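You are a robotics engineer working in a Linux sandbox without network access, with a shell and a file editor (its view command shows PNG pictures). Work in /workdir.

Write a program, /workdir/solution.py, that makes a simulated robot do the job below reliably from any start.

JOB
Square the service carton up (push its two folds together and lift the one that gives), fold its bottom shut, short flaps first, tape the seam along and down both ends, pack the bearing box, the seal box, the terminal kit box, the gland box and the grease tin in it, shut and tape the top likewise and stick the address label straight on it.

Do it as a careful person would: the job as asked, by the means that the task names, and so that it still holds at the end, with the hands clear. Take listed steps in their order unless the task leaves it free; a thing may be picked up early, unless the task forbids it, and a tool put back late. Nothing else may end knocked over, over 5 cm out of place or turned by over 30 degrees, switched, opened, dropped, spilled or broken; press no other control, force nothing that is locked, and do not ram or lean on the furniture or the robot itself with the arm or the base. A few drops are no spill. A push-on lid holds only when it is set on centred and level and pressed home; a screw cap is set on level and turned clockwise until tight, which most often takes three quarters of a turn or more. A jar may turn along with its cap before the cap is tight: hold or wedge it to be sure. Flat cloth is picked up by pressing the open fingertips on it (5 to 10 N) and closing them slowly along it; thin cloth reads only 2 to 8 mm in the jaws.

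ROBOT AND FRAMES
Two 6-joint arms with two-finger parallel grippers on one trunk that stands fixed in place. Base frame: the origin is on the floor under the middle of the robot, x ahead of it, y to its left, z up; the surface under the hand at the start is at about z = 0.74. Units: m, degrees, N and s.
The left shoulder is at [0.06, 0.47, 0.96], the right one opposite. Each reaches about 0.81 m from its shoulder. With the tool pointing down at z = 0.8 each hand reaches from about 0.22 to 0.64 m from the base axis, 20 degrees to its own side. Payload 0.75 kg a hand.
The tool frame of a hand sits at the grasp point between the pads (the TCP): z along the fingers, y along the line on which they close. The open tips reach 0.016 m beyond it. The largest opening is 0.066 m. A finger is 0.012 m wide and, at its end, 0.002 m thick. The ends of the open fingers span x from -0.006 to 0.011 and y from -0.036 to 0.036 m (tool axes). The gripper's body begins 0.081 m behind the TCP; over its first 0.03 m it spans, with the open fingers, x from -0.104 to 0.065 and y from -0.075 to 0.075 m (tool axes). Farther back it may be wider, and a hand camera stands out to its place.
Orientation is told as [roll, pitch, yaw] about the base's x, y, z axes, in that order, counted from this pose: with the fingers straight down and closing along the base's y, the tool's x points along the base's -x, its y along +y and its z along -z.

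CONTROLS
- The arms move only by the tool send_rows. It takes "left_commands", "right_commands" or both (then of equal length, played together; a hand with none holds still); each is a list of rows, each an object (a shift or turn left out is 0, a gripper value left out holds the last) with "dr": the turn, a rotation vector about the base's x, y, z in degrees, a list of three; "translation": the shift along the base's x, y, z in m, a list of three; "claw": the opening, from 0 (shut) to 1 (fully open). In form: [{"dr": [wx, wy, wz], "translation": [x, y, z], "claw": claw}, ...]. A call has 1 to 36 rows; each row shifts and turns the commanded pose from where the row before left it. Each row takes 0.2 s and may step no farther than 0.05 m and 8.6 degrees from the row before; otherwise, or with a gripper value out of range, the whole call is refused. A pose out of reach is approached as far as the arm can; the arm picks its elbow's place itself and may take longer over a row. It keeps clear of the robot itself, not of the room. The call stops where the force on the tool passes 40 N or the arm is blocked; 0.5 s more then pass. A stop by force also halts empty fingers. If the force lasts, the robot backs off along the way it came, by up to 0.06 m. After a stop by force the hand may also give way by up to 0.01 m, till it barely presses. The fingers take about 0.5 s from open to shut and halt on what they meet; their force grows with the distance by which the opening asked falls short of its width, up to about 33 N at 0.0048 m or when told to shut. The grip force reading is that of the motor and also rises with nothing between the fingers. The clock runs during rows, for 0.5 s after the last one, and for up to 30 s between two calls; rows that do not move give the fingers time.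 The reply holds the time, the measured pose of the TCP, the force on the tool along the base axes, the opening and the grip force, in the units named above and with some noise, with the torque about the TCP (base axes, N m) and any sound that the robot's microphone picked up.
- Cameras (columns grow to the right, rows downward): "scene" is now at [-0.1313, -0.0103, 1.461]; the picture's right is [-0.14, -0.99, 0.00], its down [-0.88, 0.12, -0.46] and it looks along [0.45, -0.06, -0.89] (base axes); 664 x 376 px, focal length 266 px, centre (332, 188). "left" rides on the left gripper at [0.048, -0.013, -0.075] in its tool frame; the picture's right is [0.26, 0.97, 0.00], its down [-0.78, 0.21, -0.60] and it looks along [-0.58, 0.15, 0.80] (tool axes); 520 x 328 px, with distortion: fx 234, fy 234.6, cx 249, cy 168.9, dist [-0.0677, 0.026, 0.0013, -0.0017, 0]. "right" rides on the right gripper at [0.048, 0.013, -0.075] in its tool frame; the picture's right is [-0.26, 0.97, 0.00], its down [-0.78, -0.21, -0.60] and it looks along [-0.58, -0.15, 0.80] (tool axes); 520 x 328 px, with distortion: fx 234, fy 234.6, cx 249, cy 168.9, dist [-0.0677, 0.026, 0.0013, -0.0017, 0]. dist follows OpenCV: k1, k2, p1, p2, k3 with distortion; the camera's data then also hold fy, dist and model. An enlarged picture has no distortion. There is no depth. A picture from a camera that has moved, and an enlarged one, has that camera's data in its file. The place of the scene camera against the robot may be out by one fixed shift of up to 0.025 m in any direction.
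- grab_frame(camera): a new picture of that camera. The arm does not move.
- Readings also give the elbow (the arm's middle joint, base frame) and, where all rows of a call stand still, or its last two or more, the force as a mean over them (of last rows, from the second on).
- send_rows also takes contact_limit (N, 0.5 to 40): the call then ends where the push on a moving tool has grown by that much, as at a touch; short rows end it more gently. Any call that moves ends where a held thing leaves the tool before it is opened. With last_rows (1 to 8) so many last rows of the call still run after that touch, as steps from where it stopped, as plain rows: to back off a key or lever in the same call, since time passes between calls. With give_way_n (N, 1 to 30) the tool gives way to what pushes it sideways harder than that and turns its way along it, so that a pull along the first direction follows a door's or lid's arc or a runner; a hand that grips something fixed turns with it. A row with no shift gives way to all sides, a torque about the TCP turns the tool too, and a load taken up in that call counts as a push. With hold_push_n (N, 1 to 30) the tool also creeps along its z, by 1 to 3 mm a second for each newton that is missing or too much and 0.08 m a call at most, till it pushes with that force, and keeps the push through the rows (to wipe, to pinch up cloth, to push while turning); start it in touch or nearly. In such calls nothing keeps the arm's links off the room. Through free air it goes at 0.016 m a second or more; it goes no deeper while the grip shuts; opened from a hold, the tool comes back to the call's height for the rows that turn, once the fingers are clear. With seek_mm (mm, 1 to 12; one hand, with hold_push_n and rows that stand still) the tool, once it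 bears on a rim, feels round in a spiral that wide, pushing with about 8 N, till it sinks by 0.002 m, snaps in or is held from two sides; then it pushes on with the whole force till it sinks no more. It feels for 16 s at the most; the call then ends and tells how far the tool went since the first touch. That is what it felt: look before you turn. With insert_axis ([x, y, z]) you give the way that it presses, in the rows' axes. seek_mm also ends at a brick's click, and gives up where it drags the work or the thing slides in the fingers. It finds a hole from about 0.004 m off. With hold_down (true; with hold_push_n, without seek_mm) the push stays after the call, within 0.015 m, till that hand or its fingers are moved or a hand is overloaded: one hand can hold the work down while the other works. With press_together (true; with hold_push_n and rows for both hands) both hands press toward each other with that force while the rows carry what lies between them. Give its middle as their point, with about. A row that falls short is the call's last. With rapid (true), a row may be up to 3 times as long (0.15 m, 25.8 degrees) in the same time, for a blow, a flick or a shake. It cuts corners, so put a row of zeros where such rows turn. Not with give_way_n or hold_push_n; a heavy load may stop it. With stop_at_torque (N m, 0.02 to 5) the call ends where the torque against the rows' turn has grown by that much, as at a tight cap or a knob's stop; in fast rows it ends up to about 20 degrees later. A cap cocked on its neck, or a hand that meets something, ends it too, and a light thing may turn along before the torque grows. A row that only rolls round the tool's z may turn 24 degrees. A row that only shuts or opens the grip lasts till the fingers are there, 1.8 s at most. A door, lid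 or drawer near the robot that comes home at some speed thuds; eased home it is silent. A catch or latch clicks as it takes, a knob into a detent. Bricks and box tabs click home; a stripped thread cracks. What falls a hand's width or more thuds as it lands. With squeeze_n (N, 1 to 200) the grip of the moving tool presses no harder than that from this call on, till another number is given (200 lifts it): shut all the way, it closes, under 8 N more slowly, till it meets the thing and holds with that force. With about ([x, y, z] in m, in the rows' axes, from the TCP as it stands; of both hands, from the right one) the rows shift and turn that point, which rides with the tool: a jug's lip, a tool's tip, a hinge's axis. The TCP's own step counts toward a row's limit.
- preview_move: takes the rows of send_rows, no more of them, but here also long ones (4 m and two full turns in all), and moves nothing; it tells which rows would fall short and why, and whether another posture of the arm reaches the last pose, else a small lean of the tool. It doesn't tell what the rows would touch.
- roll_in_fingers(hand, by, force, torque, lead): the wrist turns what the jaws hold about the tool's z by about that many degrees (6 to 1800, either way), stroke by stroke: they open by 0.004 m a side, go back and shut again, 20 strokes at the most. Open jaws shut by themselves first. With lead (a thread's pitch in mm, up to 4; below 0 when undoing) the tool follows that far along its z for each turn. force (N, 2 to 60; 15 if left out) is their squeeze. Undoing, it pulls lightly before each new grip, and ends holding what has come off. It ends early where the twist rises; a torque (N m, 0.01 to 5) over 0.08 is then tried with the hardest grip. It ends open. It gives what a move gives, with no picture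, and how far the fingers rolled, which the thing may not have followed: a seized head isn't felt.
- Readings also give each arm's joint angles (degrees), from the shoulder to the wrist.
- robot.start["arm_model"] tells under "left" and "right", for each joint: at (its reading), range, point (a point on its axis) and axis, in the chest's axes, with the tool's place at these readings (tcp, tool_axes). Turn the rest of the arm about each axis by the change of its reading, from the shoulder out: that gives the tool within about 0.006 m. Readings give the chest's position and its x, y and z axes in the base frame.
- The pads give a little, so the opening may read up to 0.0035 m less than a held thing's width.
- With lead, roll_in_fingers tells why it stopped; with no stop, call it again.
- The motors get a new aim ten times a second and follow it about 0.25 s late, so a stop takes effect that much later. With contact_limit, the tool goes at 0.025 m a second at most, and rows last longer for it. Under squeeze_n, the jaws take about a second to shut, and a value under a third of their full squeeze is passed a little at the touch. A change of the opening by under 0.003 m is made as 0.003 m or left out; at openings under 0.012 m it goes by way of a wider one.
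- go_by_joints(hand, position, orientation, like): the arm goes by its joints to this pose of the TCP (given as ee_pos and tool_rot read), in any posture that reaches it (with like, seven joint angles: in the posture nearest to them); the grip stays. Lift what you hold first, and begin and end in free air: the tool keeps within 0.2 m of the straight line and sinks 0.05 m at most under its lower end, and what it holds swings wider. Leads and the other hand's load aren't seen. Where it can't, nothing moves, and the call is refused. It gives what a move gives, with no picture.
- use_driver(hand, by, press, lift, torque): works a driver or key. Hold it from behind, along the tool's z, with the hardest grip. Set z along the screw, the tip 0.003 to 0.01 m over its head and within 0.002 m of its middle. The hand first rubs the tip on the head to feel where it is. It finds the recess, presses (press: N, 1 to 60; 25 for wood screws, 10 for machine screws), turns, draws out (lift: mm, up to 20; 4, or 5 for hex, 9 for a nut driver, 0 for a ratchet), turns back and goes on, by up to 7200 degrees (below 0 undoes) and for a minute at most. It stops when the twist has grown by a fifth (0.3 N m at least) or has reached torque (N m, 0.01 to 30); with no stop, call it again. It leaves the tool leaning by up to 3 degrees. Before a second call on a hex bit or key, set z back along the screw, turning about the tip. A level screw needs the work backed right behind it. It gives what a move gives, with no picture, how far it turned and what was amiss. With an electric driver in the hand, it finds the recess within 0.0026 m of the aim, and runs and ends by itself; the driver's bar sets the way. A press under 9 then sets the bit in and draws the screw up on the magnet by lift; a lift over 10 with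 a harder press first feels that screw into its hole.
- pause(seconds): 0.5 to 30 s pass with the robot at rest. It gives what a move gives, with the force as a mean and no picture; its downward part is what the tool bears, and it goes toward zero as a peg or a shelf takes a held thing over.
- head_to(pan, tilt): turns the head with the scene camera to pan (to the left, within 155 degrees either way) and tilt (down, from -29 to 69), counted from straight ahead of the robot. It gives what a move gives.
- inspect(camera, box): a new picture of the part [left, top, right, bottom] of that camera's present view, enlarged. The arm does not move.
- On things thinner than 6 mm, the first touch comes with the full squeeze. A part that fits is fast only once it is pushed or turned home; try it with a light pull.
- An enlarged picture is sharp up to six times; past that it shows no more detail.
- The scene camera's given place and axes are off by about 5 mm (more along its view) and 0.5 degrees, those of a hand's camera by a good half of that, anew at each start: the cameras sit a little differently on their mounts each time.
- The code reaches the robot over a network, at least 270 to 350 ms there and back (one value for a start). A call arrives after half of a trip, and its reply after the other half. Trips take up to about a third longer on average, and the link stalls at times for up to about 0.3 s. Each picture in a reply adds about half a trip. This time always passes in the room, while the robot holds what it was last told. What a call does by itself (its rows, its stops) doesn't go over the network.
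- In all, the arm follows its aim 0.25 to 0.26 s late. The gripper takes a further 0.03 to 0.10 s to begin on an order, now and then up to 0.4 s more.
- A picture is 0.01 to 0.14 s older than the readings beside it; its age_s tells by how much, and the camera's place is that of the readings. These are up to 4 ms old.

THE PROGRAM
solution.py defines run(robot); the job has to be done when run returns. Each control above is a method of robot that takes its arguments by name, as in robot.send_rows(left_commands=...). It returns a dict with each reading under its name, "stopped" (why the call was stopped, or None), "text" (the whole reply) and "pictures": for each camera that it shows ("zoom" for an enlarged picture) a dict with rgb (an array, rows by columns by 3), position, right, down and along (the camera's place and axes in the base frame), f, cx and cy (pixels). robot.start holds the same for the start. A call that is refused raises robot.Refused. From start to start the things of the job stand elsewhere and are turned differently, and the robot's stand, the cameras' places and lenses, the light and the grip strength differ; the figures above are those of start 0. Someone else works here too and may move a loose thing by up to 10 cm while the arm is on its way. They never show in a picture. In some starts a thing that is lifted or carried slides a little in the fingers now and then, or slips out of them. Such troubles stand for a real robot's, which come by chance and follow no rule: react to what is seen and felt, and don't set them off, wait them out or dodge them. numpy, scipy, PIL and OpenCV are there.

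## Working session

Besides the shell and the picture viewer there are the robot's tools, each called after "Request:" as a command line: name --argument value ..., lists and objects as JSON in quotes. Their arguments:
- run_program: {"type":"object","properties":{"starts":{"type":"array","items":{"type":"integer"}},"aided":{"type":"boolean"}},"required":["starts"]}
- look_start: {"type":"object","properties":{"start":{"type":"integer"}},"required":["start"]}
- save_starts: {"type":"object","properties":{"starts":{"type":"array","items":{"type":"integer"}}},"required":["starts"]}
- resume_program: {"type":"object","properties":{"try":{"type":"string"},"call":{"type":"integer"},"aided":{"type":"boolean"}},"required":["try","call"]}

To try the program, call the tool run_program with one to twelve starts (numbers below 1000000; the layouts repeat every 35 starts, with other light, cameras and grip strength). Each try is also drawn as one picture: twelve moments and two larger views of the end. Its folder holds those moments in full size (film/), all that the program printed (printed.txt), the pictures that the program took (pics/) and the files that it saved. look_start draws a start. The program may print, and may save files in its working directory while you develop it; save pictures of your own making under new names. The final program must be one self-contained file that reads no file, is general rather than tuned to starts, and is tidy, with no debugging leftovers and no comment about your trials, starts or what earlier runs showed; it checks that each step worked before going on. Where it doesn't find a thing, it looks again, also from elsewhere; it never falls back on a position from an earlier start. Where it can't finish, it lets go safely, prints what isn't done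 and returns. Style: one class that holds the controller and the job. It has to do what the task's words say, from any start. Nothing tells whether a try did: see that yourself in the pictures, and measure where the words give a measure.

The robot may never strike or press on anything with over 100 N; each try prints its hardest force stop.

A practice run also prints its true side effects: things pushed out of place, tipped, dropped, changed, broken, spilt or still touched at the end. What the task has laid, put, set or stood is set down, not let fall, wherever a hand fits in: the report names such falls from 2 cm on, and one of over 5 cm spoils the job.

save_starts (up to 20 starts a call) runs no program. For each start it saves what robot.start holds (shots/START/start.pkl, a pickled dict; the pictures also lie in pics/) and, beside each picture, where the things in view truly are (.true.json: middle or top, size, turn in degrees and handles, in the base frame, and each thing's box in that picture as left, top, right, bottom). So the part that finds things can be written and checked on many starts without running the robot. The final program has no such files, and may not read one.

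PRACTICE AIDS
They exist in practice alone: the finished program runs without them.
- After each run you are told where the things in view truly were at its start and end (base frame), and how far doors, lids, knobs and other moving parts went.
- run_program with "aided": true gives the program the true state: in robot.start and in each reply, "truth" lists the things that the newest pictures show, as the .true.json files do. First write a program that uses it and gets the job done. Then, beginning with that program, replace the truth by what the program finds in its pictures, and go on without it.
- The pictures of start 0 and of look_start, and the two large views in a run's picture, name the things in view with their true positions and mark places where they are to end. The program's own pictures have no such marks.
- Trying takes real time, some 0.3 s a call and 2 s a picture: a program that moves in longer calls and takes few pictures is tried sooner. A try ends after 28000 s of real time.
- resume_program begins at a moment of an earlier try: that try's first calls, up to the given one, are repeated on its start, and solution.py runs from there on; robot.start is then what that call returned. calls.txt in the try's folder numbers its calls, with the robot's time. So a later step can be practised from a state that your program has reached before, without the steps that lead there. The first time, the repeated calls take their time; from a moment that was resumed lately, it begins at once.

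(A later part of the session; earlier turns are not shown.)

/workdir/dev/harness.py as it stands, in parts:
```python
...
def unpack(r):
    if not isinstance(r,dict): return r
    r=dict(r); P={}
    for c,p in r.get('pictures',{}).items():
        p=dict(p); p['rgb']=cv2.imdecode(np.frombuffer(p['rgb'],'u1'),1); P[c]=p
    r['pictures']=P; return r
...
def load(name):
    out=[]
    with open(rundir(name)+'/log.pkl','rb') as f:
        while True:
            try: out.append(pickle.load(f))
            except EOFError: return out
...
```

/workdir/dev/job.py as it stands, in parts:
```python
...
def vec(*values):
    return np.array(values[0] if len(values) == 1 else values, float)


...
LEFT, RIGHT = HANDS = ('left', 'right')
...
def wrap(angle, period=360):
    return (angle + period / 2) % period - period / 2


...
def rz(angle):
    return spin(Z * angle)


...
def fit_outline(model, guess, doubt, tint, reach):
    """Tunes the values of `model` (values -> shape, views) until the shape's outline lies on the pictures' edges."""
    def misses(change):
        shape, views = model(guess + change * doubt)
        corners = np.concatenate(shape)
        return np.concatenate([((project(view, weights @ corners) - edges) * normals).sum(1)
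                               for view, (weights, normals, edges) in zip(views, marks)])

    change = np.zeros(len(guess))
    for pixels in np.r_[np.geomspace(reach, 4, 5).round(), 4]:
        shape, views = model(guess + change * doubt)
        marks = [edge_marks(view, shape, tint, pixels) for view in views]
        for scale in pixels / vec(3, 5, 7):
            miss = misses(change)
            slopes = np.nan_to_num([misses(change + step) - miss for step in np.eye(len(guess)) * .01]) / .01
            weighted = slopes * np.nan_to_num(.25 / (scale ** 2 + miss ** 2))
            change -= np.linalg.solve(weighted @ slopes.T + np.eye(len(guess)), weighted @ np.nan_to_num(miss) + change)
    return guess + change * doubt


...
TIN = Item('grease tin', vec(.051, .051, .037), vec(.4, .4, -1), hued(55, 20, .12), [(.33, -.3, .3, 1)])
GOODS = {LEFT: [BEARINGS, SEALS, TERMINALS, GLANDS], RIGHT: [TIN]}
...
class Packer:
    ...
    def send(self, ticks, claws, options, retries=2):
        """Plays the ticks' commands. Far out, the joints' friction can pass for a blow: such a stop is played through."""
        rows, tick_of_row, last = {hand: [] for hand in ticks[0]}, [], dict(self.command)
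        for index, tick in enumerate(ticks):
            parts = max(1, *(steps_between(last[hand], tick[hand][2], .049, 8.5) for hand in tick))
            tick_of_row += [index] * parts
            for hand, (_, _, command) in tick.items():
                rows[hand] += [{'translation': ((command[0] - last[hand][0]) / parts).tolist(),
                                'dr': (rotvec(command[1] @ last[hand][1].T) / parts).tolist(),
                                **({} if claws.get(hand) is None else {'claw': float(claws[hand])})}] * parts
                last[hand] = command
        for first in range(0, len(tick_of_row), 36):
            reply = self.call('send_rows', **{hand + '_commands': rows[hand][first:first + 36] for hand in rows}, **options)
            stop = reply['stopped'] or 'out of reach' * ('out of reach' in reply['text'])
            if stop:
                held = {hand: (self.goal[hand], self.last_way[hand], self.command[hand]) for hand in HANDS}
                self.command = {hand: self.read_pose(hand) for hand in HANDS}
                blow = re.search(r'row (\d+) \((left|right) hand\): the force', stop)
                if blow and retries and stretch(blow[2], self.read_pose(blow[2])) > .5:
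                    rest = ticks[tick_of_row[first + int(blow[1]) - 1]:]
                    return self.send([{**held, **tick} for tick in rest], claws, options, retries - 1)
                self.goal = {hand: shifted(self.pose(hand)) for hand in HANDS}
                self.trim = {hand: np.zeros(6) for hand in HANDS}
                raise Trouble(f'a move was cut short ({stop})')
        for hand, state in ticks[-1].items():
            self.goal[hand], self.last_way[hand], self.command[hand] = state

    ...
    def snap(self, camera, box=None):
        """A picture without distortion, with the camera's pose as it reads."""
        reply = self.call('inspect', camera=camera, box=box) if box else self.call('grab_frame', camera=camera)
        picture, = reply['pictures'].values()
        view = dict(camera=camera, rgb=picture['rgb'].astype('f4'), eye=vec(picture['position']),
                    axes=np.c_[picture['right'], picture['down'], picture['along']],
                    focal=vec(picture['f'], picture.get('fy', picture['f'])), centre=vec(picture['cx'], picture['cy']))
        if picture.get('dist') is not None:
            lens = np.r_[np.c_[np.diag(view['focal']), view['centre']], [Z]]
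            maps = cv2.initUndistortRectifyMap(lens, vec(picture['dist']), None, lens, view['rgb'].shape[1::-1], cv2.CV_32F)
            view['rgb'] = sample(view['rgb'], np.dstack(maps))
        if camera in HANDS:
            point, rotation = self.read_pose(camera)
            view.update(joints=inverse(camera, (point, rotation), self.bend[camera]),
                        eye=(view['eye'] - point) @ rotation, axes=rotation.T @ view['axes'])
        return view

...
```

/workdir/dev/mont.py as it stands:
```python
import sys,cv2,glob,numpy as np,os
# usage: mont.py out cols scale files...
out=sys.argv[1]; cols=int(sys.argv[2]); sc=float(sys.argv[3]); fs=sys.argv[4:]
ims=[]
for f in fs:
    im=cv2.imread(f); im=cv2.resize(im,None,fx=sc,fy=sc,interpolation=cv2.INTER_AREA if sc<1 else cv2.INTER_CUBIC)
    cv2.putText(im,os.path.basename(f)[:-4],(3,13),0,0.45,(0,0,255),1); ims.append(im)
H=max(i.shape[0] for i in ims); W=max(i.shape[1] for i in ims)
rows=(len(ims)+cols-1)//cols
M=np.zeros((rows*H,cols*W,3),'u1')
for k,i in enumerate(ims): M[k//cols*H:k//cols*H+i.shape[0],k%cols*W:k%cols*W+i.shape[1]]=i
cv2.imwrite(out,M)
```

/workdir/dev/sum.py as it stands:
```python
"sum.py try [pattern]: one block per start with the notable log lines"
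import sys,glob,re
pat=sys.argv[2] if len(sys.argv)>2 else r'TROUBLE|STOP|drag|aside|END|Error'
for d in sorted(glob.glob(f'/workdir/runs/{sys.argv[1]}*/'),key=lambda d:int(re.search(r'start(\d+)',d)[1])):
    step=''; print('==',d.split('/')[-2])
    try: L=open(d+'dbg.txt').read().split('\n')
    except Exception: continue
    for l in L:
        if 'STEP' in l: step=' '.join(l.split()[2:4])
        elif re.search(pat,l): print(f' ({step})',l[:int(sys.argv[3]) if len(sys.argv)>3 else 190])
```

Request:
run_program --starts '[0,2,3,7,5]' --aided true

```text
start 0: the program ran to its end; ended at 1818 s after 958 calls; force stops 0; side effects: none; picture: runs/095_start0/film.png
truly, at the start (base frame, m): bearing box middle [0.347, 0.21, 0.757], turned 73.0 degrees; service carton inside top [0.339, 0.016, 0.828], turned -87.0 degrees; seal box middle [0.31, 0.312, 0.752], turned -159.0 degrees; terminal kit box middle [0.528, 0.229, 0.758], turned 2.0 degrees; gland box middle [0.412, 0.328, 0.756], turned 60.0 degrees; grease tin middle [0.404, -0.306, 0.758], turned -88.0 degrees; address label middle [0.528, 0.359, 0.815], turned -75.0 degrees; service carton front bottom flap middle [0.289, 0.013, 0.742], turned to 0.0 degrees (shut 90.0, open 0.0); service carton left bottom flap middle [0.291, 0.049, 0.749], turned to 0.0 degrees (shut 90.0, open 0.0); service carton back bottom flap middle [0.298, -0.156, 0.752], turned to 0.0 degrees (shut 90.0, open 0.0); service carton left wall middle [0.381, 0.053, 0.749], turned to 2.0 degrees (shut 90.0, open 0.0); service carton back wall middle [0.392, -0.151, 0.752], turned to 178.0 degrees (shut 90.0, open 0.0); label feeder middle [0.554, 0.365, 0.777], turned -75.0 degrees; service carton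 front top flap middle [0.477, 0.023, 0.742], turned to 0.0 degrees (shut 90.0, open 0.0); service carton left top flap middle [0.471, 0.058, 0.749], turned to 0.0 degrees (shut 90.0, open 0.0); service carton back top flap middle [0.485, -0.147, 0.752], turned to 0.0 degrees (shut 90.0, open 0.0)
truly, at the end (base frame, m): service carton middle [0.317, -0.109, 0.792], turned 156.0 degrees; address label middle [0.336, -0.07, 0.845], turned -114.0 degrees; service carton front top flap middle [0.334, -0.069, 0.843], turned to 90.1 degrees (shut 90.0, open 0.0); service carton left top flap middle [0.427, -0.061, 0.839], turned to 89.9 degrees (shut 90.0, open 0.0); service carton right top flap middle [0.282, -0.001, 0.839], turned to 89.9 degrees (shut 90.0, open 0.0); service carton back top flap middle [0.375, 0.008, 0.843], turned to 89.8 degrees (shut 90.0, open 0.0); service carton back wall middle [0.392, 0.047, 0.792], turned to 87.9 degrees (shut 90.0, open 0.0); service carton right wall middle [0.243, 0.018, 0.792], turned to 92.1 degrees (shut 90.0, open 0.0); service carton left wall middle [0.466, -0.08, 0.792], turned to 92.1 degrees (shut 90.0, open 0.0); red tape gun middle [0.462, -0.406, 0.769], turned 3.0 degrees
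truly, parts that move: service carton front bottom flap turns from 90 (shut) to 0 (open) degrees: 0 at the start, -0.8 to 90.4 on the way, 90 at the end; service carton left bottom flap turns from 90 (shut) to 0 (open) degrees: 0 at the start, -39.3 to 151.6 on the way, 89.7 at the end; service carton back bottom flap turns from 90 (shut) to 0 (open) degrees: 0 at the start, 0 to 90.3 on the way, 89.8 at the end; service carton left wall turns from 90 (shut) to 0 (open) degrees: 2 at the start, 2 to 135 on the way, 92.1 at the end; service carton back wall turns from 90 (shut) to 0 (open) degrees: 178 at the start, 45 to 178 on the way, 87.9 at the end; service carton front top flap turns from 90 (shut) to 0 (open) degrees: 0 at the start, -73.7 to 90.3 on the way, 90.1 at the end; service carton left top flap turns from 90 (shut) to 0 (open) degrees: 0 at the start, 0 to 131.7 on the way, 89.9 at the end; service carton back top flap turns from 90 (shut) to 0 (open) degrees: 0 at the start, -28.7 to 90.3 on the way, 89.8 at the end
END 30

start 2: the program ran to its end; ended at 1831 s after 996 calls; force stops 0; side effects: none; picture: runs/095_start2/film.png
truly, at the start (base frame, m): bearing box middle [0.321, 0.499, 0.757], turned -175.0 degrees; service carton inside top [0.422, 0.106, 0.828], turned -104.0 degrees; seal box middle [0.508, 0.298, 0.752], turned 95.0 degrees; terminal kit box middle [0.341, 0.29, 0.758], turned -121.0 degrees; gland box middle [0.439, 0.484, 0.756], turned -119.0 degrees; grease tin middle [0.361, -0.211, 0.758], turned -87.0 degrees; address label middle [0.607, 0.398, 0.815], turned -107.0 degrees; service carton back bottom flap middle [0.332, -0.047, 0.752], turned to 0.0 degrees (shut 90.0, open 0.0);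 service carton back wall middle [0.423, -0.07, 0.752], turned to 178.0 degrees (shut 90.0, open 0.0); service carton front bottom flap middle [0.374, 0.118, 0.742], turned to 0.0 degrees (shut 90.0, open 0.0); service carton back top flap middle [0.514, -0.093, 0.752], turned to 0.0 degrees (shut 90.0, open 0.0); service carton left bottom flap middle [0.386, 0.151, 0.749], turned to 0.0 degrees (shut 90.0, open 0.0); service carton left wall middle [0.474, 0.129, 0.749], turned to 2.0 degrees (shut 90.0, open 0.0); service carton front top flap middle [0.556, 0.072, 0.742], turned to 0.0 degrees (shut 90.0, open 0.0); service carton left top flap middle [0.561, 0.107, 0.749], turned to 0.0 degrees (shut 90.0, open 0.0); label feeder middle [0.632, 0.39, 0.777], turned -107.0 degrees
truly, at the end (base frame, m): service carton middle [0.33, -0.111, 0.792], turned 156.0 degrees; address label middle [0.351, -0.069, 0.845], turned -114.0 degrees; service carton front top flap middle [0.348, -0.071, 0.843], turned to 90.2 degrees (shut 90.0, open 0.0); service carton left top flap middle [0.441, -0.063, 0.839], turned to 89.9 degrees (shut 90.0, open 0.0); service carton right top flap middle [0.296, -0.002, 0.839], turned to 89.9 degrees (shut 90.0, open 0.0); service carton back top flap middle [0.389, 0.006, 0.843], turned to 89.8 degrees (shut 90.0, open 0.0); red tape gun middle [0.471, -0.319, 0.769], turned -3.0 degrees; service carton back wall middle [0.407, 0.045, 0.792], turned to 87.9 degrees (shut 90.0, open 0.0); service carton right wall middle [0.257, 0.017, 0.792], turned to 92.1 degrees (shut 90.0, open 0.0); service carton left wall middle [0.48, -0.082, 0.792], turned to 92.1 degrees (shut 90.0, open 0.0)
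truly, parts that move: service carton back bottom flap turns from 90 (shut) to 0 (open) degrees: 0 at the start, 0 to 90.3 on the way, 90 at the end; service carton back wall turns from 90 (shut) to 0 (open) degrees: 178 at the start, 45 to 178 on the way, 87.9 at the end; service carton front bottom flap turns from 90 (shut) to 0 (open) degrees: 0 at the start, -0.2 to 90.4 on the way, 90 at the end; service carton back top flap turns from 90 (shut) to 0 (open) degrees: 0 at the start, -28.3 to 90.3 on the way, 89.8 at the end; service carton left bottom flap turns from 90 (shut) to 0 (open) degrees: 0 at the start, -40.8 to 151.7 on the way, 89.7 at the end; service carton left wall turns from 90 (shut) to 0 (open) degrees: 2 at the start, 2 to 135 on the way, 92.1 at the end; service carton front top flap turns from 90 (shut) to 0 (open) degrees: 0 at the start, -73.8 to 90.3 on the way, 90.2 at the end; service carton left top flap turns from 90 (shut) to 0 (open) degrees: 0 at the start, -0.1 to 131.6 on the way, 89.9 at the end
END 30

start 3: the program ran to its end; ended at 283 s after 134 calls; force stops 1, the hardest at 40 N; side effects: none; picture: runs/095_start3/film.png
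truly, at the start (base frame, m): service carton middle [0.383, -0.044, 0.742], turned -78.0 degrees; bearing box middle [0.301, 0.198, 0.757], turned -79.0 degrees; service carton inside top [0.34, -0.054, 0.828], turned -78.0 degrees; seal box middle [0.471, 0.362, 0.752], turned 91.0 degrees; terminal kit box middle [0.399, 0.159, 0.758], turned 70.0 degrees; gland box middle [0.325, 0.336, 0.756], turned -97.0 degrees; grease tin middle [0.258, -0.345, 0.758], turned -90.0 degrees; address label middle [0.568, 0.11, 0.815], turned -59.0 degrees; service carton front bottom flap middle [0.292, -0.064, 0.742], turned to 0.0 degrees (shut 90.0, open 0.0); service carton left bottom flap middle [0.288, -0.029, 0.749], turned to 0.0 degrees (shut 90.0, open 0.0); service carton left wall middle [0.376, -0.01, 0.749], turned to 2.0 degrees (shut 90.0, open 0.0); service carton back bottom flap middle [0.328, -0.23, 0.752], turned to 0.0 degrees (shut 90.0, open 0.0); service carton back wall middle [0.42, -0.21, 0.752], turned to 178.0 degrees (shut 90.0, open 0.0); service carton front top flap middle [0.475, -0.024, 0.742], turned to 0.0 degrees (shut 90.0, open 0.0); service carton left top flap middle [0.463, 0.009, 0.749], turned to 0.0 degrees (shut 90.0, open 0.0); service carton back top flap middle [0.511, -0.19, 0.752], turned to 0.0 degrees (shut 90.0, open 0.0)
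truly, at the end (base frame, m): service carton middle [0.348, -0.06, 0.742], turned -91.0 degrees; bearing box middle [0.301, 0.198, 0.757], turned -79.0 degrees; service carton inside top [0.303, -0.059, 0.829], turned -91.0 degrees; seal box middle [0.471, 0.362, 0.752], turned 91.0 degrees; terminal kit box middle [0.399, 0.159, 0.758], turned 70.0 degrees; gland box middle [0.325, 0.336, 0.756], turned -97.0 degrees; grease tin middle [0.243, -0.348, 0.758], turned -79.0 degrees; address label middle [0.568, 0.11, 0.815], turned -59.0 degrees; service carton back bottom flap middle [0.251, -0.221, 0.794], turned to -0.4 degrees (shut 90.0, open 0.0); service carton back wall middle [0.345, -0.223, 0.793], turned to 163.7 degrees (shut 90.0, open 0.0); service carton right bottom flap middle [0.255, -0.26, 0.767], turned to 1.2 degrees (shut 90.0, open 0.0); service carton back top flap middle [0.439, -0.224, 0.793], turned to 0.0 degrees (shut 90.0, open 0.0); service carton left bottom flap middle [0.258, -0.019, 0.769], turned to 0.4 degrees (shut 90.0, open 0.0); service carton left wall middle [0.348, -0.021, 0.769], turned to 16.3 degrees (shut 90.0, open 0.0); service carton front bottom flap middle [0.254, -0.058, 0.742], turned to -0.0 degrees (shut 90.0, open 0.0); red tape gun middle [0.477, -0.42, 0.769], turned -15.0 degrees
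truly, parts that move: service carton front bottom flap turns from 90 (shut) to 0 (open) degrees: 0 at the start, 0 to 0.1 on the way, -0 at the end; service carton left bottom flap turns from 90 (shut) to 0 (open) degrees: 0 at the start, 0 to 0.4 on the way, 0.4 at the end; service carton left wall turns from 90 (shut) to 0 (open) degrees: 2 at the start, 2 to 59.2 on the way, 16.3 at the end; service carton back bottom flap turns from 90 (shut) to 0 (open) degrees: 0 at the start, -0.4 to 0 on the way, -0.4 at the end; service carton back wall turns from 90 (shut) to 0 (open) degrees: 178 at the start, 120.8 to 178 on the way, 163.7 at the end; service carton front top flap turns from 90 (shut) to 0 (open) degrees: 0 at the start, 0 to 0 on the way, -0 at the end; service carton left top flap turns from 90 (shut) to 0 (open) degrees: 0 at the start, 0 to 0 on the way, 0 at the end; service carton back top flap turns from 90 (shut) to 0 (open) degrees: 0 at the start, 0 to 0 on the way, 0 at the end
TROUBLE 2 square_up a move was cut short (stopped in row 5 (left hand): the force on the tool passed its limit at 40 N (the readings are from after the stop); the commanded pose is now the measured one)
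TROUBLE 1 make_room the carton is not seen as it should be

start 7: the program ran to its end; ended at 1992 s after 1002 calls; force stops 0; side effects: none; picture: runs/095_start7/film.png
truly, at the start (base frame, m): service carton middle [0.382, -0.019, 0.742], turned -77.0 degrees; bearing box middle [0.423, 0.303, 0.757], turned 73.0 degrees; service carton inside top [0.338, -0.029, 0.828], turned -77.0 degrees; seal box middle [0.326, 0.26, 0.752], turned 171.0 degrees; terminal kit box middle [0.567, 0.087, 0.758], turned 3.0 degrees; gland box middle [0.33, 0.166, 0.756], turned 176.0 degrees; grease tin middle [0.308, -0.379, 0.758], turned -93.0 degrees; address label middle [0.512, 0.317, 0.815], turned -92.0 degrees; service carton back bottom flap middle [0.329, -0.206, 0.752], turned to 0.0 degrees (shut 90.0, open 0.0); service carton back wall middle [0.42, -0.184, 0.752], turned to 178.0 degrees (shut 90.0, open 0.0); service carton front bottom flap middle [0.29, -0.04, 0.742], turned to 0.0 degrees (shut 90.0, open 0.0); service carton left bottom flap middle [0.286, -0.005, 0.749], turned to 0.0 degrees (shut 90.0, open 0.0); service carton left wall middle [0.374, 0.015, 0.749], turned to 2.0 degrees (shut 90.0, open 0.0); service carton back top flap middle [0.512, -0.163, 0.752], turned to 0.0 degrees (shut 90.0, open 0.0); service carton front top flap middle [0.473, 0.002, 0.742], turned to 0.0 degrees (shut 90.0, open 0.0); service carton left top flap middle [0.461, 0.036, 0.749], turned to 0.0 degrees (shut 90.0, open 0.0)
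truly, at the end (base frame, m): service carton middle [0.326, -0.11, 0.792], turned 157.0 degrees; address label middle [0.346, -0.07, 0.845], turned -113.0 degrees; service carton front top flap middle [0.343, -0.07, 0.843], turned to 90.1 degrees (shut 90.0, open 0.0); service carton left top flap middle [0.435, -0.061, 0.839], turned to 89.8 degrees (shut 90.0, open 0.0); service carton right top flap middle [0.29, 0.0, 0.839], turned to 89.8 degrees (shut 90.0, open 0.0); service carton back top flap middle [0.381, 0.008, 0.843], turned to 89.7 degrees (shut 90.0, open 0.0); service carton back wall middle [0.398, 0.048, 0.792], turned to 88.9 degrees (shut 90.0, open 0.0); service carton right wall middle [0.25, 0.018, 0.792], turned to 91.1 degrees (shut 90.0, open 0.0); service carton left wall middle [0.474, -0.079, 0.792], turned to 91.1 degrees (shut 90.0, open 0.0); red tape gun middle [0.468, -0.402, 0.769], turned 5.0 degrees; label feeder middle [0.538, 0.316, 0.777], turned -92.0 degrees
truly, parts that move: service carton back bottom flap turns from 90 (shut) to 0 (open) degrees: 0 at the start, 0 to 90.4 on the way, 90 at the end; service carton back wall turns from 90 (shut) to 0 (open) degrees: 178 at the start, 45 to 178 on the way, 88.9 at the end; service carton front bottom flap turns from 90 (shut) to 0 (open) degrees: 0 at the start, -0.4 to 90.3 on the way, 90 at the end; service carton left bottom flap turns from 90 (shut) to 0 (open) degrees: 0 at the start, -40.1 to 151.7 on the way, 89.7 at the end; service carton left wall turns from 90 (shut) to 0 (open) degrees: 2 at the start, 2 to 135 on the way, 91.1 at the end; service carton back top flap turns from 90 (shut) to 0 (open) degrees: 0 at the start, -27.7 to 90.3 on the way, 89.7 at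 the end; service carton front top flap turns from 90 (shut) to 0 (open) degrees: 0 at the start, -73.2 to 90.3 on the way, 90.1 at the end; service carton left top flap turns from 90 (shut) to 0 (open) degrees: 0 at the start, 0 to 131.6 on the way, 89.8 at the end
END 30

start 5: the program ran to its end; ended at 1491 s after 798 calls; force stops 0; side effects: sp carton back is still touched; picture: runs/095_start5/film.png
truly, at the start (base frame, m): service carton middle [0.438, -0.051, 0.742], turned -90.0 degrees; bearing box middle [0.411, 0.154, 0.757], turned 45.0 degrees; service carton inside top [0.393, -0.051, 0.828], turned -90.0 degrees; seal box middle [0.429, 0.295, 0.752], turned 166.0 degrees; terminal kit box middle [0.554, 0.199, 0.758], turned -22.0 degrees; gland box middle [0.598, 0.343, 0.756], turned 84.0 degrees; grease tin middle [0.47, -0.403, 0.758], turned -115.0 degrees; address label middle [0.664, 0.208, 0.815], turned -82.0 degrees; parcel tape roll middle [0.54, 0.465, 0.764], turned -90.0 degrees; service carton left bottom flap middle [0.348, -0.016, 0.749], turned to 0.0 degrees (shut 90.0, open 0.0); service carton front bottom flap middle [0.344, -0.051, 0.742], turned to 0.0 degrees (shut 90.0, open 0.0); label feeder middle [0.69, 0.211, 0.777], turned -82.0 degrees; service carton left wall middle [0.438, -0.016, 0.749], turned to 2.0 degrees (shut 90.0, open 0.0); service carton back bottom flap middle [0.344, -0.221, 0.752], turned to 0.0 degrees (shut 90.0, open 0.0); service carton left top flap middle [0.528, -0.016, 0.749], turned to 0.0 degrees (shut 90.0, open 0.0); service carton back wall middle [0.438, -0.221, 0.752], turned to 178.0 degrees (shut 90.0, open 0.0)
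truly, at the end (base frame, m): service carton middle [0.378, -0.058, 0.792], turned 157.0 degrees; bearing box middle [0.464, 0.047, 0.764], turned -25.0 degrees; gland box middle [0.435, -0.029, 0.763], turned -23.0 degrees; address label middle [0.664, 0.208, 0.815], turned -82.0 degrees; service carton back wall middle [0.446, 0.102, 0.793], turned to 90.2 degrees (shut 90.0, open 0.0); service carton back top flap middle [0.445, 0.1, 0.887], turned to 2.2 degrees (shut 90.0, open 0.0); service carton front top flap middle [0.379, -0.055, 0.886], turned to 4.5 degrees (shut 90.0, open 0.0); service carton left top flap middle [0.485, -0.009, 0.847], turned to 79.8 degrees (shut 90.0, open 0.0); service carton right top flap middle [0.339, 0.053, 0.848], turned to 78.4 degrees (shut 90.0, open 0.0); service carton left bottom flap middle [0.484, -0.009, 0.746], turned to 89.7 degrees (shut 90.0, open 0.0); service carton left wall middle [0.524, -0.026, 0.793], turned to 89.8 degrees (shut 90.0, open 0.0); service carton right wall middle [0.3, 0.07, 0.793], turned to 89.8 degrees (shut 90.0, open 0.0); label feeder middle [0.69, 0.211, 0.777], turned -82.0 degrees; parcel tape roll middle [0.54, 0.465, 0.764], turned -90.0 degrees; red tape gun middle [0.519, -0.454, 0.769], turned 21.0 degrees; leaflet middle [0.839, -0.126, 0.873], turned -85.0 degrees
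truly, parts that move: service carton left bottom flap turns from 90 (shut) to 0 (open) degrees: 0 at the start, -39.9 to 151.4 on the way, 89.7 at the end; service carton front bottom flap turns from 90 (shut) to 0 (open) degrees: 0 at the start, 0 to 90.3 on the way, 89.9 at the end; service carton left wall turns from 90 (shut) to 0 (open) degrees: 2 at the start, 2 to 135 on the way, 89.8 at the end; service carton back bottom flap turns from 90 (shut) to 0 (open) degrees: 0 at the start, 0 to 90.3 on the way, 89.8 at the end; service carton left top flap turns from 90 (shut) to 0 (open) degrees: 0 at the start, -1.1 to 131.7 on the way, 79.8 at the end; service carton back wall turns from 90 (shut) to 0 (open) degrees: 178 at the start, 45 to 178 on the way, 90.2 at the end; service carton front top flap turns from 90 (shut) to 0 (open) degrees: 0 at the start, -73.3 to 18.3 on the way, 4.5 at the end; service carton back top flap turns from 90 (shut) to 0 (open) degrees: 0 at the start, -28.8 to 12.2 on the way, 2.2 at the end
TROUBLE 23 fold_long_flaps a long flap is jammed
TROUBLE 23 fold_long_flaps a long flap is jammed
```

```bash
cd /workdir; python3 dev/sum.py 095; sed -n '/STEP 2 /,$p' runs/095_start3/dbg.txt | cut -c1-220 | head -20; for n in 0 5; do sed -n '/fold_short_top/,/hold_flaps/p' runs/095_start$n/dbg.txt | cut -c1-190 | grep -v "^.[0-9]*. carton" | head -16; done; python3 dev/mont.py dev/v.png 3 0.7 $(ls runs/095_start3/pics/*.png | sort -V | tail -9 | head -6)
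```

```text
== 095_start0
 (1 make_room) [51] drag [390m 21m -86.9] [368m 21m -86.9]
 (16 pack_seals) [504] TROUBLE in fetch the seal box is not where it was
 (29 stick_label) [958] END t 1814.8
== 095_start2
 (1 make_room) [50] aside grease tin [358m -207m 274.5] [301m -240m -46.3] [135 20 0 0 0] [420 20 0 0 0]
 (15 pack_bearings) [496] TROUBLE in fetch the bearing box is not where it was
 (29 stick_label) [996] END t 1828
== 095_start3
 (1 make_room) [51] drag [382m -45m -77.9] [352m -20m -90]
 (2 square_up) [115] STOP stopped in row 5 (left hand): the force on the tool passed its limit at 40 N (the readings are from after the stop); the commanded pose is now the measured one []
 (2 square_up) [115] TROUBLE a move was cut short (stopped in row 5 (left hand): the force on the tool passed its limit at 40 N (the readings are from after the stop); the commanded pose is now the measure
 (1 make_room) [133] TROUBLE the carton is not seen as it should be [1744 855 852]
== 095_start5
 (1 make_room) [51] aside bearing box [409m 153m 44.8] [373m 200m -130.8] [270 20 0 0 0] [90 20 0 0 0]
 (23 fold_long_flaps) [766] TROUBLE a long flap is jammed [1176]
 (23 fold_long_flaps) [797] TROUBLE a long flap is jammed [1176]
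== 095_start7
 (1 make_room) [52] drag [382m -16m -76.9] [382m 9m -90]
 (17 pack_terminals) [557] aside terminal kit box [568m 89m 2.5] [385m 300m -147.6] [270 40 0 0 0] [90 40 0 0 0]
 (29 stick_label) [1002] END t 1988.9
[69] STEP 2 square_up t 187.7
[72] carton [354m -23m -89.9] 743m | [354m -22m 742m -90 0] rw=2
[89] bench [-130m -21m 1m] [301m -21m -0m]
[106] pushed [-136m -18m 1m] [276m -18m 7m] 410m | lag -6 1 -0; 1 0 -1;
[111] angle 30 -11m [1m -0m 1m] | lag -6 0 -0; 0 1 -1; | [357m -11m 742m -91 0] rw=30
[115] STOP stopped in row 5 (left hand): the force on the tool passed its limit at 40 N (the readings are from after the stop); the commanded pose is now the measured one []
[115] TROUBLE a move was cut short (stopped in row 5 (left hand): the force on the tool passed its limit at 40 N (the readings are from after the stop); the commanded pose is now the measured one) [1047 502 527]
[116] STEP 1 make_room t 256.5
[128] carton [355m -58m -86.6] [177m 344m 390m] | [348m -60m 742m -91 0] rb=1 rw=16
[132] carton [345m 49m -84] [138m 255m 292m] | [348m -60m 742m -91 0] rb=1 rw=16
[133] TROUBLE the carton is not seen as it should be [1744 855 852]
[670] STEP 21 fold_short_top_flaps t 1283.5
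[684] short 90 | lag -0 -3 3; -4 6 2; | [351m -25m 749m 118 90] bb=89 bt=-6 fb=89 lb=90 lt=98 rb=90 rt=98 rw=88
[691] short 120 | lag 3 -5 5; -1 -2 7; | [351m -25m 749m 118 91] bb=89 bt=-6 fb=89 lb=90 lt=132 rb=90 rt=135 rw=88
[697] short | lag -3 6 -6; 14 -24 -0; | [351m -25m 748m 118 90] bb=90 bt=-6 fb=90 lb=90 lt=132 rb=90 rt=142 rw=88
[706] STEP 22 turn_back t 1350.6
[715] gripped 2m 2m | lag -1 0 -0; 1 -1 1; | [353m -24m 748m 118 90] bb=90 bt=-6 fb=90 lb=90 lt=80 rb=90 rt=86 rw=88
[718] slid | lag -1 -1 -1; 4 -1 0; | [355m -34m 748m 154 90] bb=90 fb=90 lb=90 lt=80 rb=90 rt=86 rw=88
[726] STEP 23 fold_long_flaps t 1387.4
[734] long 30 | lag -6 -7 0; -1 -2 1; | [356m -31m 748m 155 90] bb=90 bt=23 fb=90 lb=90 lt=80 rb=90 rt=88 rw=88
[742] long 30 | lag -2 -3 -0; -2 1 1; | [351m -28m 748m 155 90] bb=90 bt=9 fb=90 ft=27 lb=90 lt=82 rb=90 rt=87 rw=90
[746] long 86 | lag -3 -3 1; -0 -1 0; | [349m -27m 748m 155 90] bb=90 bt=10 fb=90 ft=90 lb=90 lt=90 rb=90 rt=90 rw=92
[754] long 30 | lag 4 4 -0; 1 -4 -2; | [349m -26m 748m 155 90] bb=90 bt=36 fb=90 ft=47 lb=90 lt=89 rb=90 rt=89 rw=92
[758] long 86 | lag -4 3 -1; -0 -3 -0; | [349m -26m 748m 155 90] bb=90 bt=90 fb=90 ft=47 lb=90 lt=90 rb=90 rt=90 rw=92
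[764] STEP 24 hold_flaps t 1444.5
[689] STEP 21 fold_short_top_flaps t 1305.1
[706] short 90 | lag 2 -2 1; -5 6 3; | [366m -25m 749m 119 91] bb=89 bt=-7 fb=89 lb=90 lt=96 rb=90 rt=93 rw=88
[712] short 120 | lag -2 4 -23; -0 -2 11; | [368m -27m 749m 119 90] bb=89 bt=-7 fb=89 lb=90 lt=132 rb=90 rt=96 rw=88
[718] short | lag -9 7 -16; 11 -23 -0; | [367m -26m 748m 119 90] bb=90 bt=-7 fb=90 lb=90 lt=132 rb=90 rt=130 rw=88
[727] STEP 22 turn_back t 1375
[736] gripped 3m 2m | lag 0 2 -1; 1 0 1; | [368m -26m 748m 119 90] bb=90 bt=-5 fb=90 lb=90 lt=80 rb=90 rt=78 rw=88
[739] slid | lag 0 1 -1; 4 0 1; | [397m -32m 748m 154 90] bb=90 bt=-1 fb=90 lb=90 lt=80 rb=90 rt=78 rw=88
[747] STEP 23 fold_long_flaps t 1411.1
[755] long 30 | lag -22 -22 9; -1 3 1; | [396m -32m 749m 156 89] bb=90 bt=2 fb=90 lb=90 lt=80 rb=90 rt=78 rw=88
[763] long 30 | lag -10 -9 3; -5 7 3; | [390m -29m 760m 155 98] bb=90 bt=-5 fb=90 ft=14 lb=90 lt=81 rb=90 rt=78 rw=88
[766] TROUBLE a long flap is jammed [1176]
[767] STEP 23 fold_long_flaps t 1442.3
[787] long 30 | lag -15 -16 6; 1 0 -1; | [402m -6m 748m 155 90] bb=90 bt=12 fb=90 ft=4 lb=90 lt=80 rb=90 rt=79 rw=90
[795] long 30 | lag -11 -10 -0; -4 7 6; | [402m -6m 748m 155 94] bb=90 bt=2 fb=90 ft=14 lb=90 lt=80 rb=90 rt=79 rw=90
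[797] TROUBLE a long flap is jammed [1176]
```

View /workdir/dev/v.png

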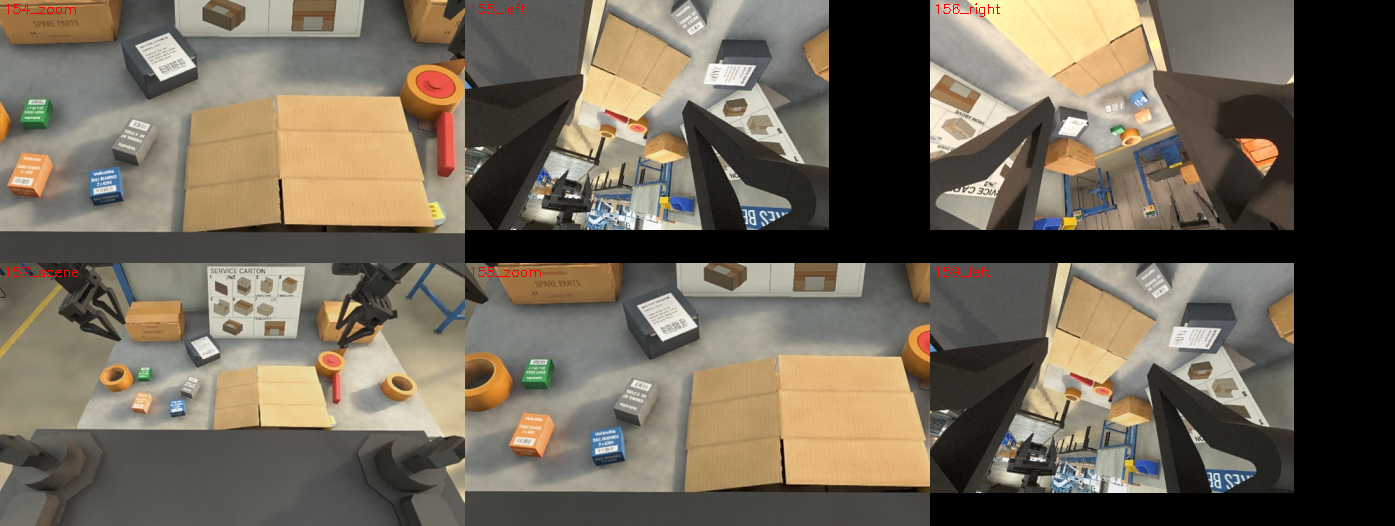

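View /workdir/runs/095_start0/film.png

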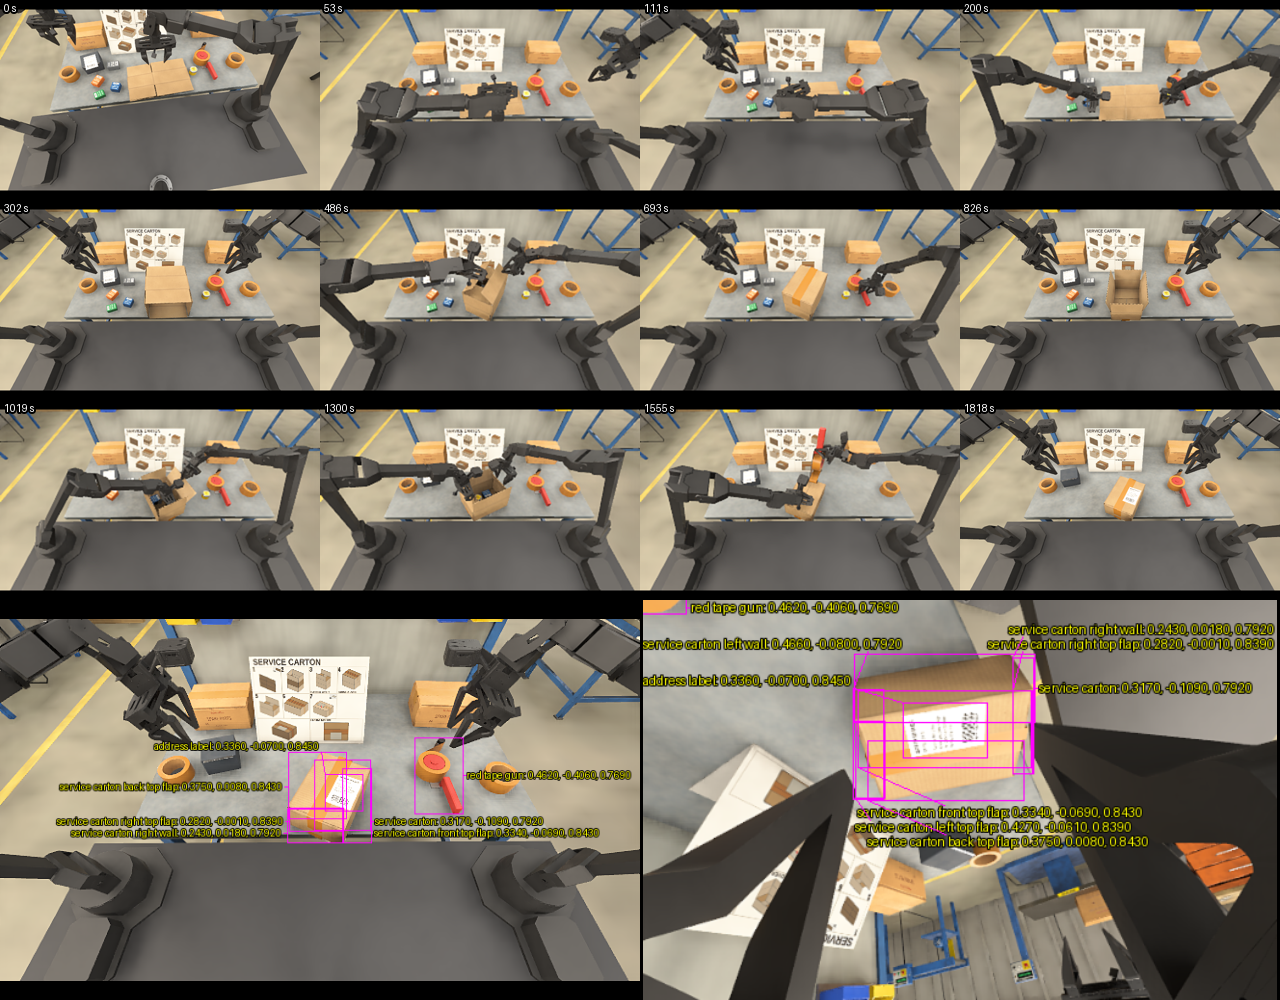

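```bash
cd /workdir; cat > dev/show.py <<'EOF'
"show.py try from to [out]: the logged calls, and a montage of their pictures"
import sys; sys.path.insert(0,'/workdir/dev')
import harness,numpy as np,cv2
L=harness.load(sys.argv[1]); ims=[]; r=lambda v,n=3:np.round(v,n).tolist(); quiet='-q' in sys.argv; cols=int(sys.argv[4]) if len(sys.argv)>4 and sys.argv[4].isdigit() else 3
for i in range(int(sys.argv[2]),min(int(sys.argv[3])+1,len(L))):
    name,kw,rep=L[i]
    if isinstance(rep,str): print(i,name,rep); continue
    for c,p in harness.unpack(rep)['pictures'].items():
        if name in('inspect','grab_frame'): im=cv2.resize(p['rgb'][:,:,::-1],(520,300)); cv2.putText(im,f'{i}',(4,16),0,.55,(0,0,255),2); ims.append(im)
    if name=='send_rows' and not quiet: print(i,*[f"{h[0]} {len(kw[h+'_commands'])} p{r(rep[h+'_ee_pos'])} F{r(rep[h+'_ft_force'],0)} q{r(rep[h+'_joint angles'],0)}" for h in('left','right') if h+'_commands' in kw],rep['stopped'] and rep['stopped'][:40])
if ims:
    ims=ims[-12:]
    while len(ims)%cols: ims.append(ims[0]*0)
    cv2.imwrite('/workdir/dev/v.png',np.vstack([np.hstack(ims[i:i+cols]) for i in range(0,len(ims),cols)]))
EOF
python3 dev/show.py 095_start3 110 115; python3 dev/show.py 095_start5 700 724 -q; cat > dev/inside.py <<'EOF'
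"inside.py try: true places of the packed items in the carton's axes (mm), at the start of close_front_flap"
import sys,glob,pickle,re; sys.path.insert(0,'/workdir/dev')
from job import *
for d in sorted(glob.glob(f'/workdir/runs/{sys.argv[1]}*/check.pkl')):
    ck=pickle.load(open(d,'rb'))
    for k in map(int,sys.argv[2:] or [21]):
      if k not in ck: continue
      T=pickle.loads(ck[k])[2]; a,b=vec(T['c']['centre']),vec(T['c back wall']['centre']); yaw=T['c']['yaw']+180; c=(a+b)/2
      print(d.split('/')[-2],k,*[f"{i.name[:5]} {((vec(T[i.name]['centre'])-c)@rz(yaw)*1e3)[:2].round()} z{T[i.name]['centre'][2]:.3f} {wrap(T[i.name]['yaw']-yaw,90):.0f};" for i in GOODS[LEFT]+[TIN]])
EOF
python3 dev/inside.py 095
```

```text
110 l 5 p[0.338, 0.116, 0.756] F[6.0, 3.0, 1.0] q[54.0, 32.0, 0.0, 108.0, -12.0, 26.0, -26.0] r 5 p[0.336, -0.263, 0.848] F[-0.0, -9.0, -4.0] q[28.0, 7.0, 0.0, 128.0, 27.0, 38.0, 6.0] None
112 l 5 p[0.338, 0.117, 0.756] F[7.0, -2.0, 3.0] q[54.0, 32.0, 0.0, 108.0, -13.0, 26.0, -25.0] r 5 p[0.336, -0.243, 0.876] F[1.0, -7.0, -2.0] q[31.0, 4.0, 0.0, 125.0, 24.0, 42.0, 14.0] None
113 l 5 p[0.337, 0.109, 0.756] F[-3.0, 11.0, 2.0] q[54.0, 33.0, 0.0, 107.0, -8.0, 27.0, -29.0] r 5 p[0.333, -0.238, 0.889] F[-1.0, -5.0, -2.0] q[32.0, 3.0, 0.0, 124.0, 22.0, 44.0, 17.0] None
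114 l 5 p[0.334, 0.079, 0.757] F[-5.0, 12.0, 3.0] q[53.0, 35.0, 0.0, 104.0, 11.0, 24.0, -46.0] r 5 p[0.334, -0.255, 0.902] F[6.0, 0.0, 1.0] q[29.0, 0.0, 0.0, 124.0, 22.0, 47.0, 15.0] None
115 l 5 p[0.336, 0.058, 0.756] F[1.0, -2.0, 1.0] q[51.0, 37.0, 0.0, 103.0, 35.0, 22.0, -69.0] r 5 p[0.334, -0.266, 0.91] F[0.0, -2.0, 2.0] q[27.0, -2.0, 0.0, 124.0, 21.0, 50.0, 14.0] stopped in row 5 (left hand): the force 
095_start0 21 beari [42. 36.] z0.765 -5; seal  [-93. -46.] z0.762 8; termi [-25. -44.] z0.766 1; gland [ 40. -45.] z0.765 1; greas [-27.  35.] z0.765 33;
095_start2 21 beari [41. 36.] z0.764 0; seal  [-93. -44.] z0.760 6; termi [-22. -41.] z0.764 2; gland [ 36. -44.] z0.763 2; greas [-30.  41.] z0.765 37;
095_start5 21 beari [37. 38.] z0.765 0; seal  [-92. -43.] z0.761 10; termi [-39. -45.] z0.790 0; gland [ 42. -41.] z0.765 2; greas [-22.  33.] z0.765 -23;
095_start7 21 beari [44. 36.] z0.765 -1; seal  [-91. -45.] z0.763 10; termi [-22. -44.] z0.768 0; gland [ 41. -44.] z0.767 0; greas [-22.  34.] z0.765 -12;
```

View /workdir/dev/v.png

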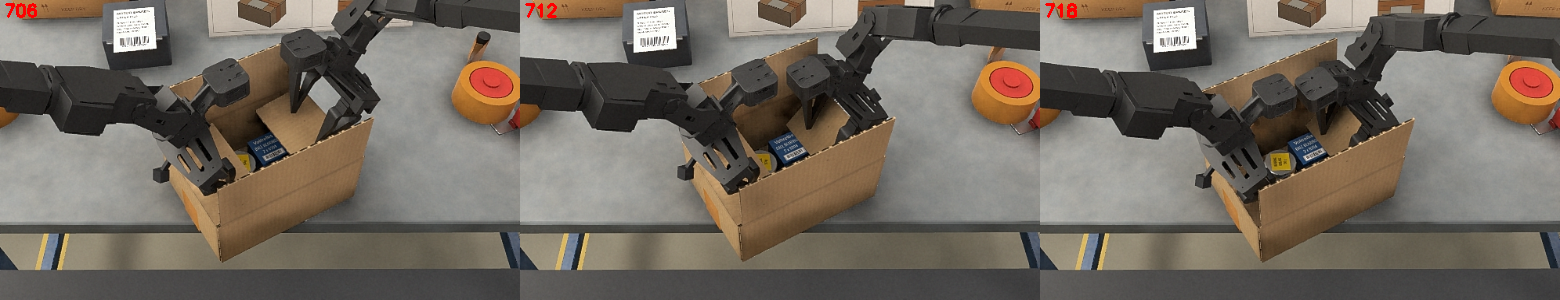

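```bash
cd /workdir; sed -n '/pack_bearings/,/close_front/p' runs/095_start5/dbg.txt | cut -c1-200 | grep -v "^.[0-9]*. carton" | grep "held\|set\|STEP\|pushed\|gripped" | cut -c1-150; a=$(grep "STEP 17" runs/095_start5/dbg.txt | sed 's/\[\([0-9]*\)\].*/\1/'); python3 dev/show.py 095_start5 $((a+15)) $((a+50)) -q
```

```text
[492] STEP 15 pack_bearings t 933.2
[507] gripped 51m | lag -1 1 1; 1 2 -1; | [377m -11m 749m -156 90] bb=90 bt=-8 fb=90 ft=-42 lb=90 rb=90 rw=88
[511] held [0m 0m -0m 249m -637m 67m] 886m 51m [401m 1m 967m 25 3]
[523] set | lag -1 0 -3; -0 4 -2; | [379m -13m 749m -156 91] bb=90 bt=-8 fb=90 ft=-42 lb=90 rb=90 rw=88
[529] pushed [392m 36m 764m 25 1] | lag 1 0 0; 1 3 -2; | [378m -13m 749m -156 91] bb=89 bt=-8 fb=90 ft=-42 lb=90 rb=90 rw=88
[530] STEP 16 pack_seals t 1006.5
[543] gripped 43m | lag -0 1 1; 1 3 -3; | [378m -13m 749m -156 91] bb=89 bt=-8 fb=90 ft=-42 lb=90 rb=90 rw=88
[547] held [-0m 0m 0m 586m -352m -99m] 915m 43m [361m -64m 977m -155 18]
[559] set | lag 1 -2 1; 0 3 -3; | [378m -13m 749m -156 91] bb=89 bt=-8 fb=90 ft=-43 lb=90 rb=90 rw=88
[564] pushed [309m -93m 761m -146 1] | lag -8 -3 -0; 1 3 -3; | [378m -13m 749m -156 91] bb=89 bt=-8 fb=89 ft=-43 lb=90 rb=90 rw=88
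[565] STEP 17 pack_terminals t 1073.8
[580] gripped 49m | lag -1 5 -8; 1 3 -3; | [377m -13m 749m -155 91] bb=89 bt=-8 fb=89 ft=-43 lb=90 rb=90 rw=88
[584] held [6m -0m 7m 1221m 1267m -497m] 791m 49m [363m -55m 958m 24 18]
[593] set | lag 0 -1 1; -5 9 -3; | [383m -19m 749m -155 91] bb=89 bt=-8 fb=89 ft=-43 lb=90 rb=90 rw=88
[594] STEP 18 pack_glands t 1128
[609] gripped 46m | lag -1 -1 -0; -4 8 -4; | [382m -18m 749m -155 91] bb=89 bt=-8 fb=89 ft=-42 lb=90 rb=90 rw=88
[613] held [-1m 0m 6m 250m 2.4 -201m] 862m 46m [419m -32m 968m 25 6]
[626] set | lag -5 -4 0; -4 10 -2; | [382m -19m 749m -155 90] bb=89 bt=-8 fb=89 ft=-40 lb=90 lt=-1 rb=90 rw=88
[627] STEP 19 pack_tin t 1187.1
[649] gripped 50m | lag 4 -1 -0; -2 -1 0; | [380m -25m 749m -155 91] bb=89 bt=-8 fb=89 ft=-42 lb=90 lt=-1 rb=90 rw=88
[653] held [-2m -1m 4m 1.4 1098m 895m] 889m 50m [333m -8m 964m 90 8]
[661] set | lag 5 -2 -1; 1 2 -1; | [380m -25m 749m -155 91] bb=89 bt=-8 fb=89 ft=-42 lb=90 lt=-1 rb=90 rw=88
[662] STEP 20 close_front_flap t 1252.9
```

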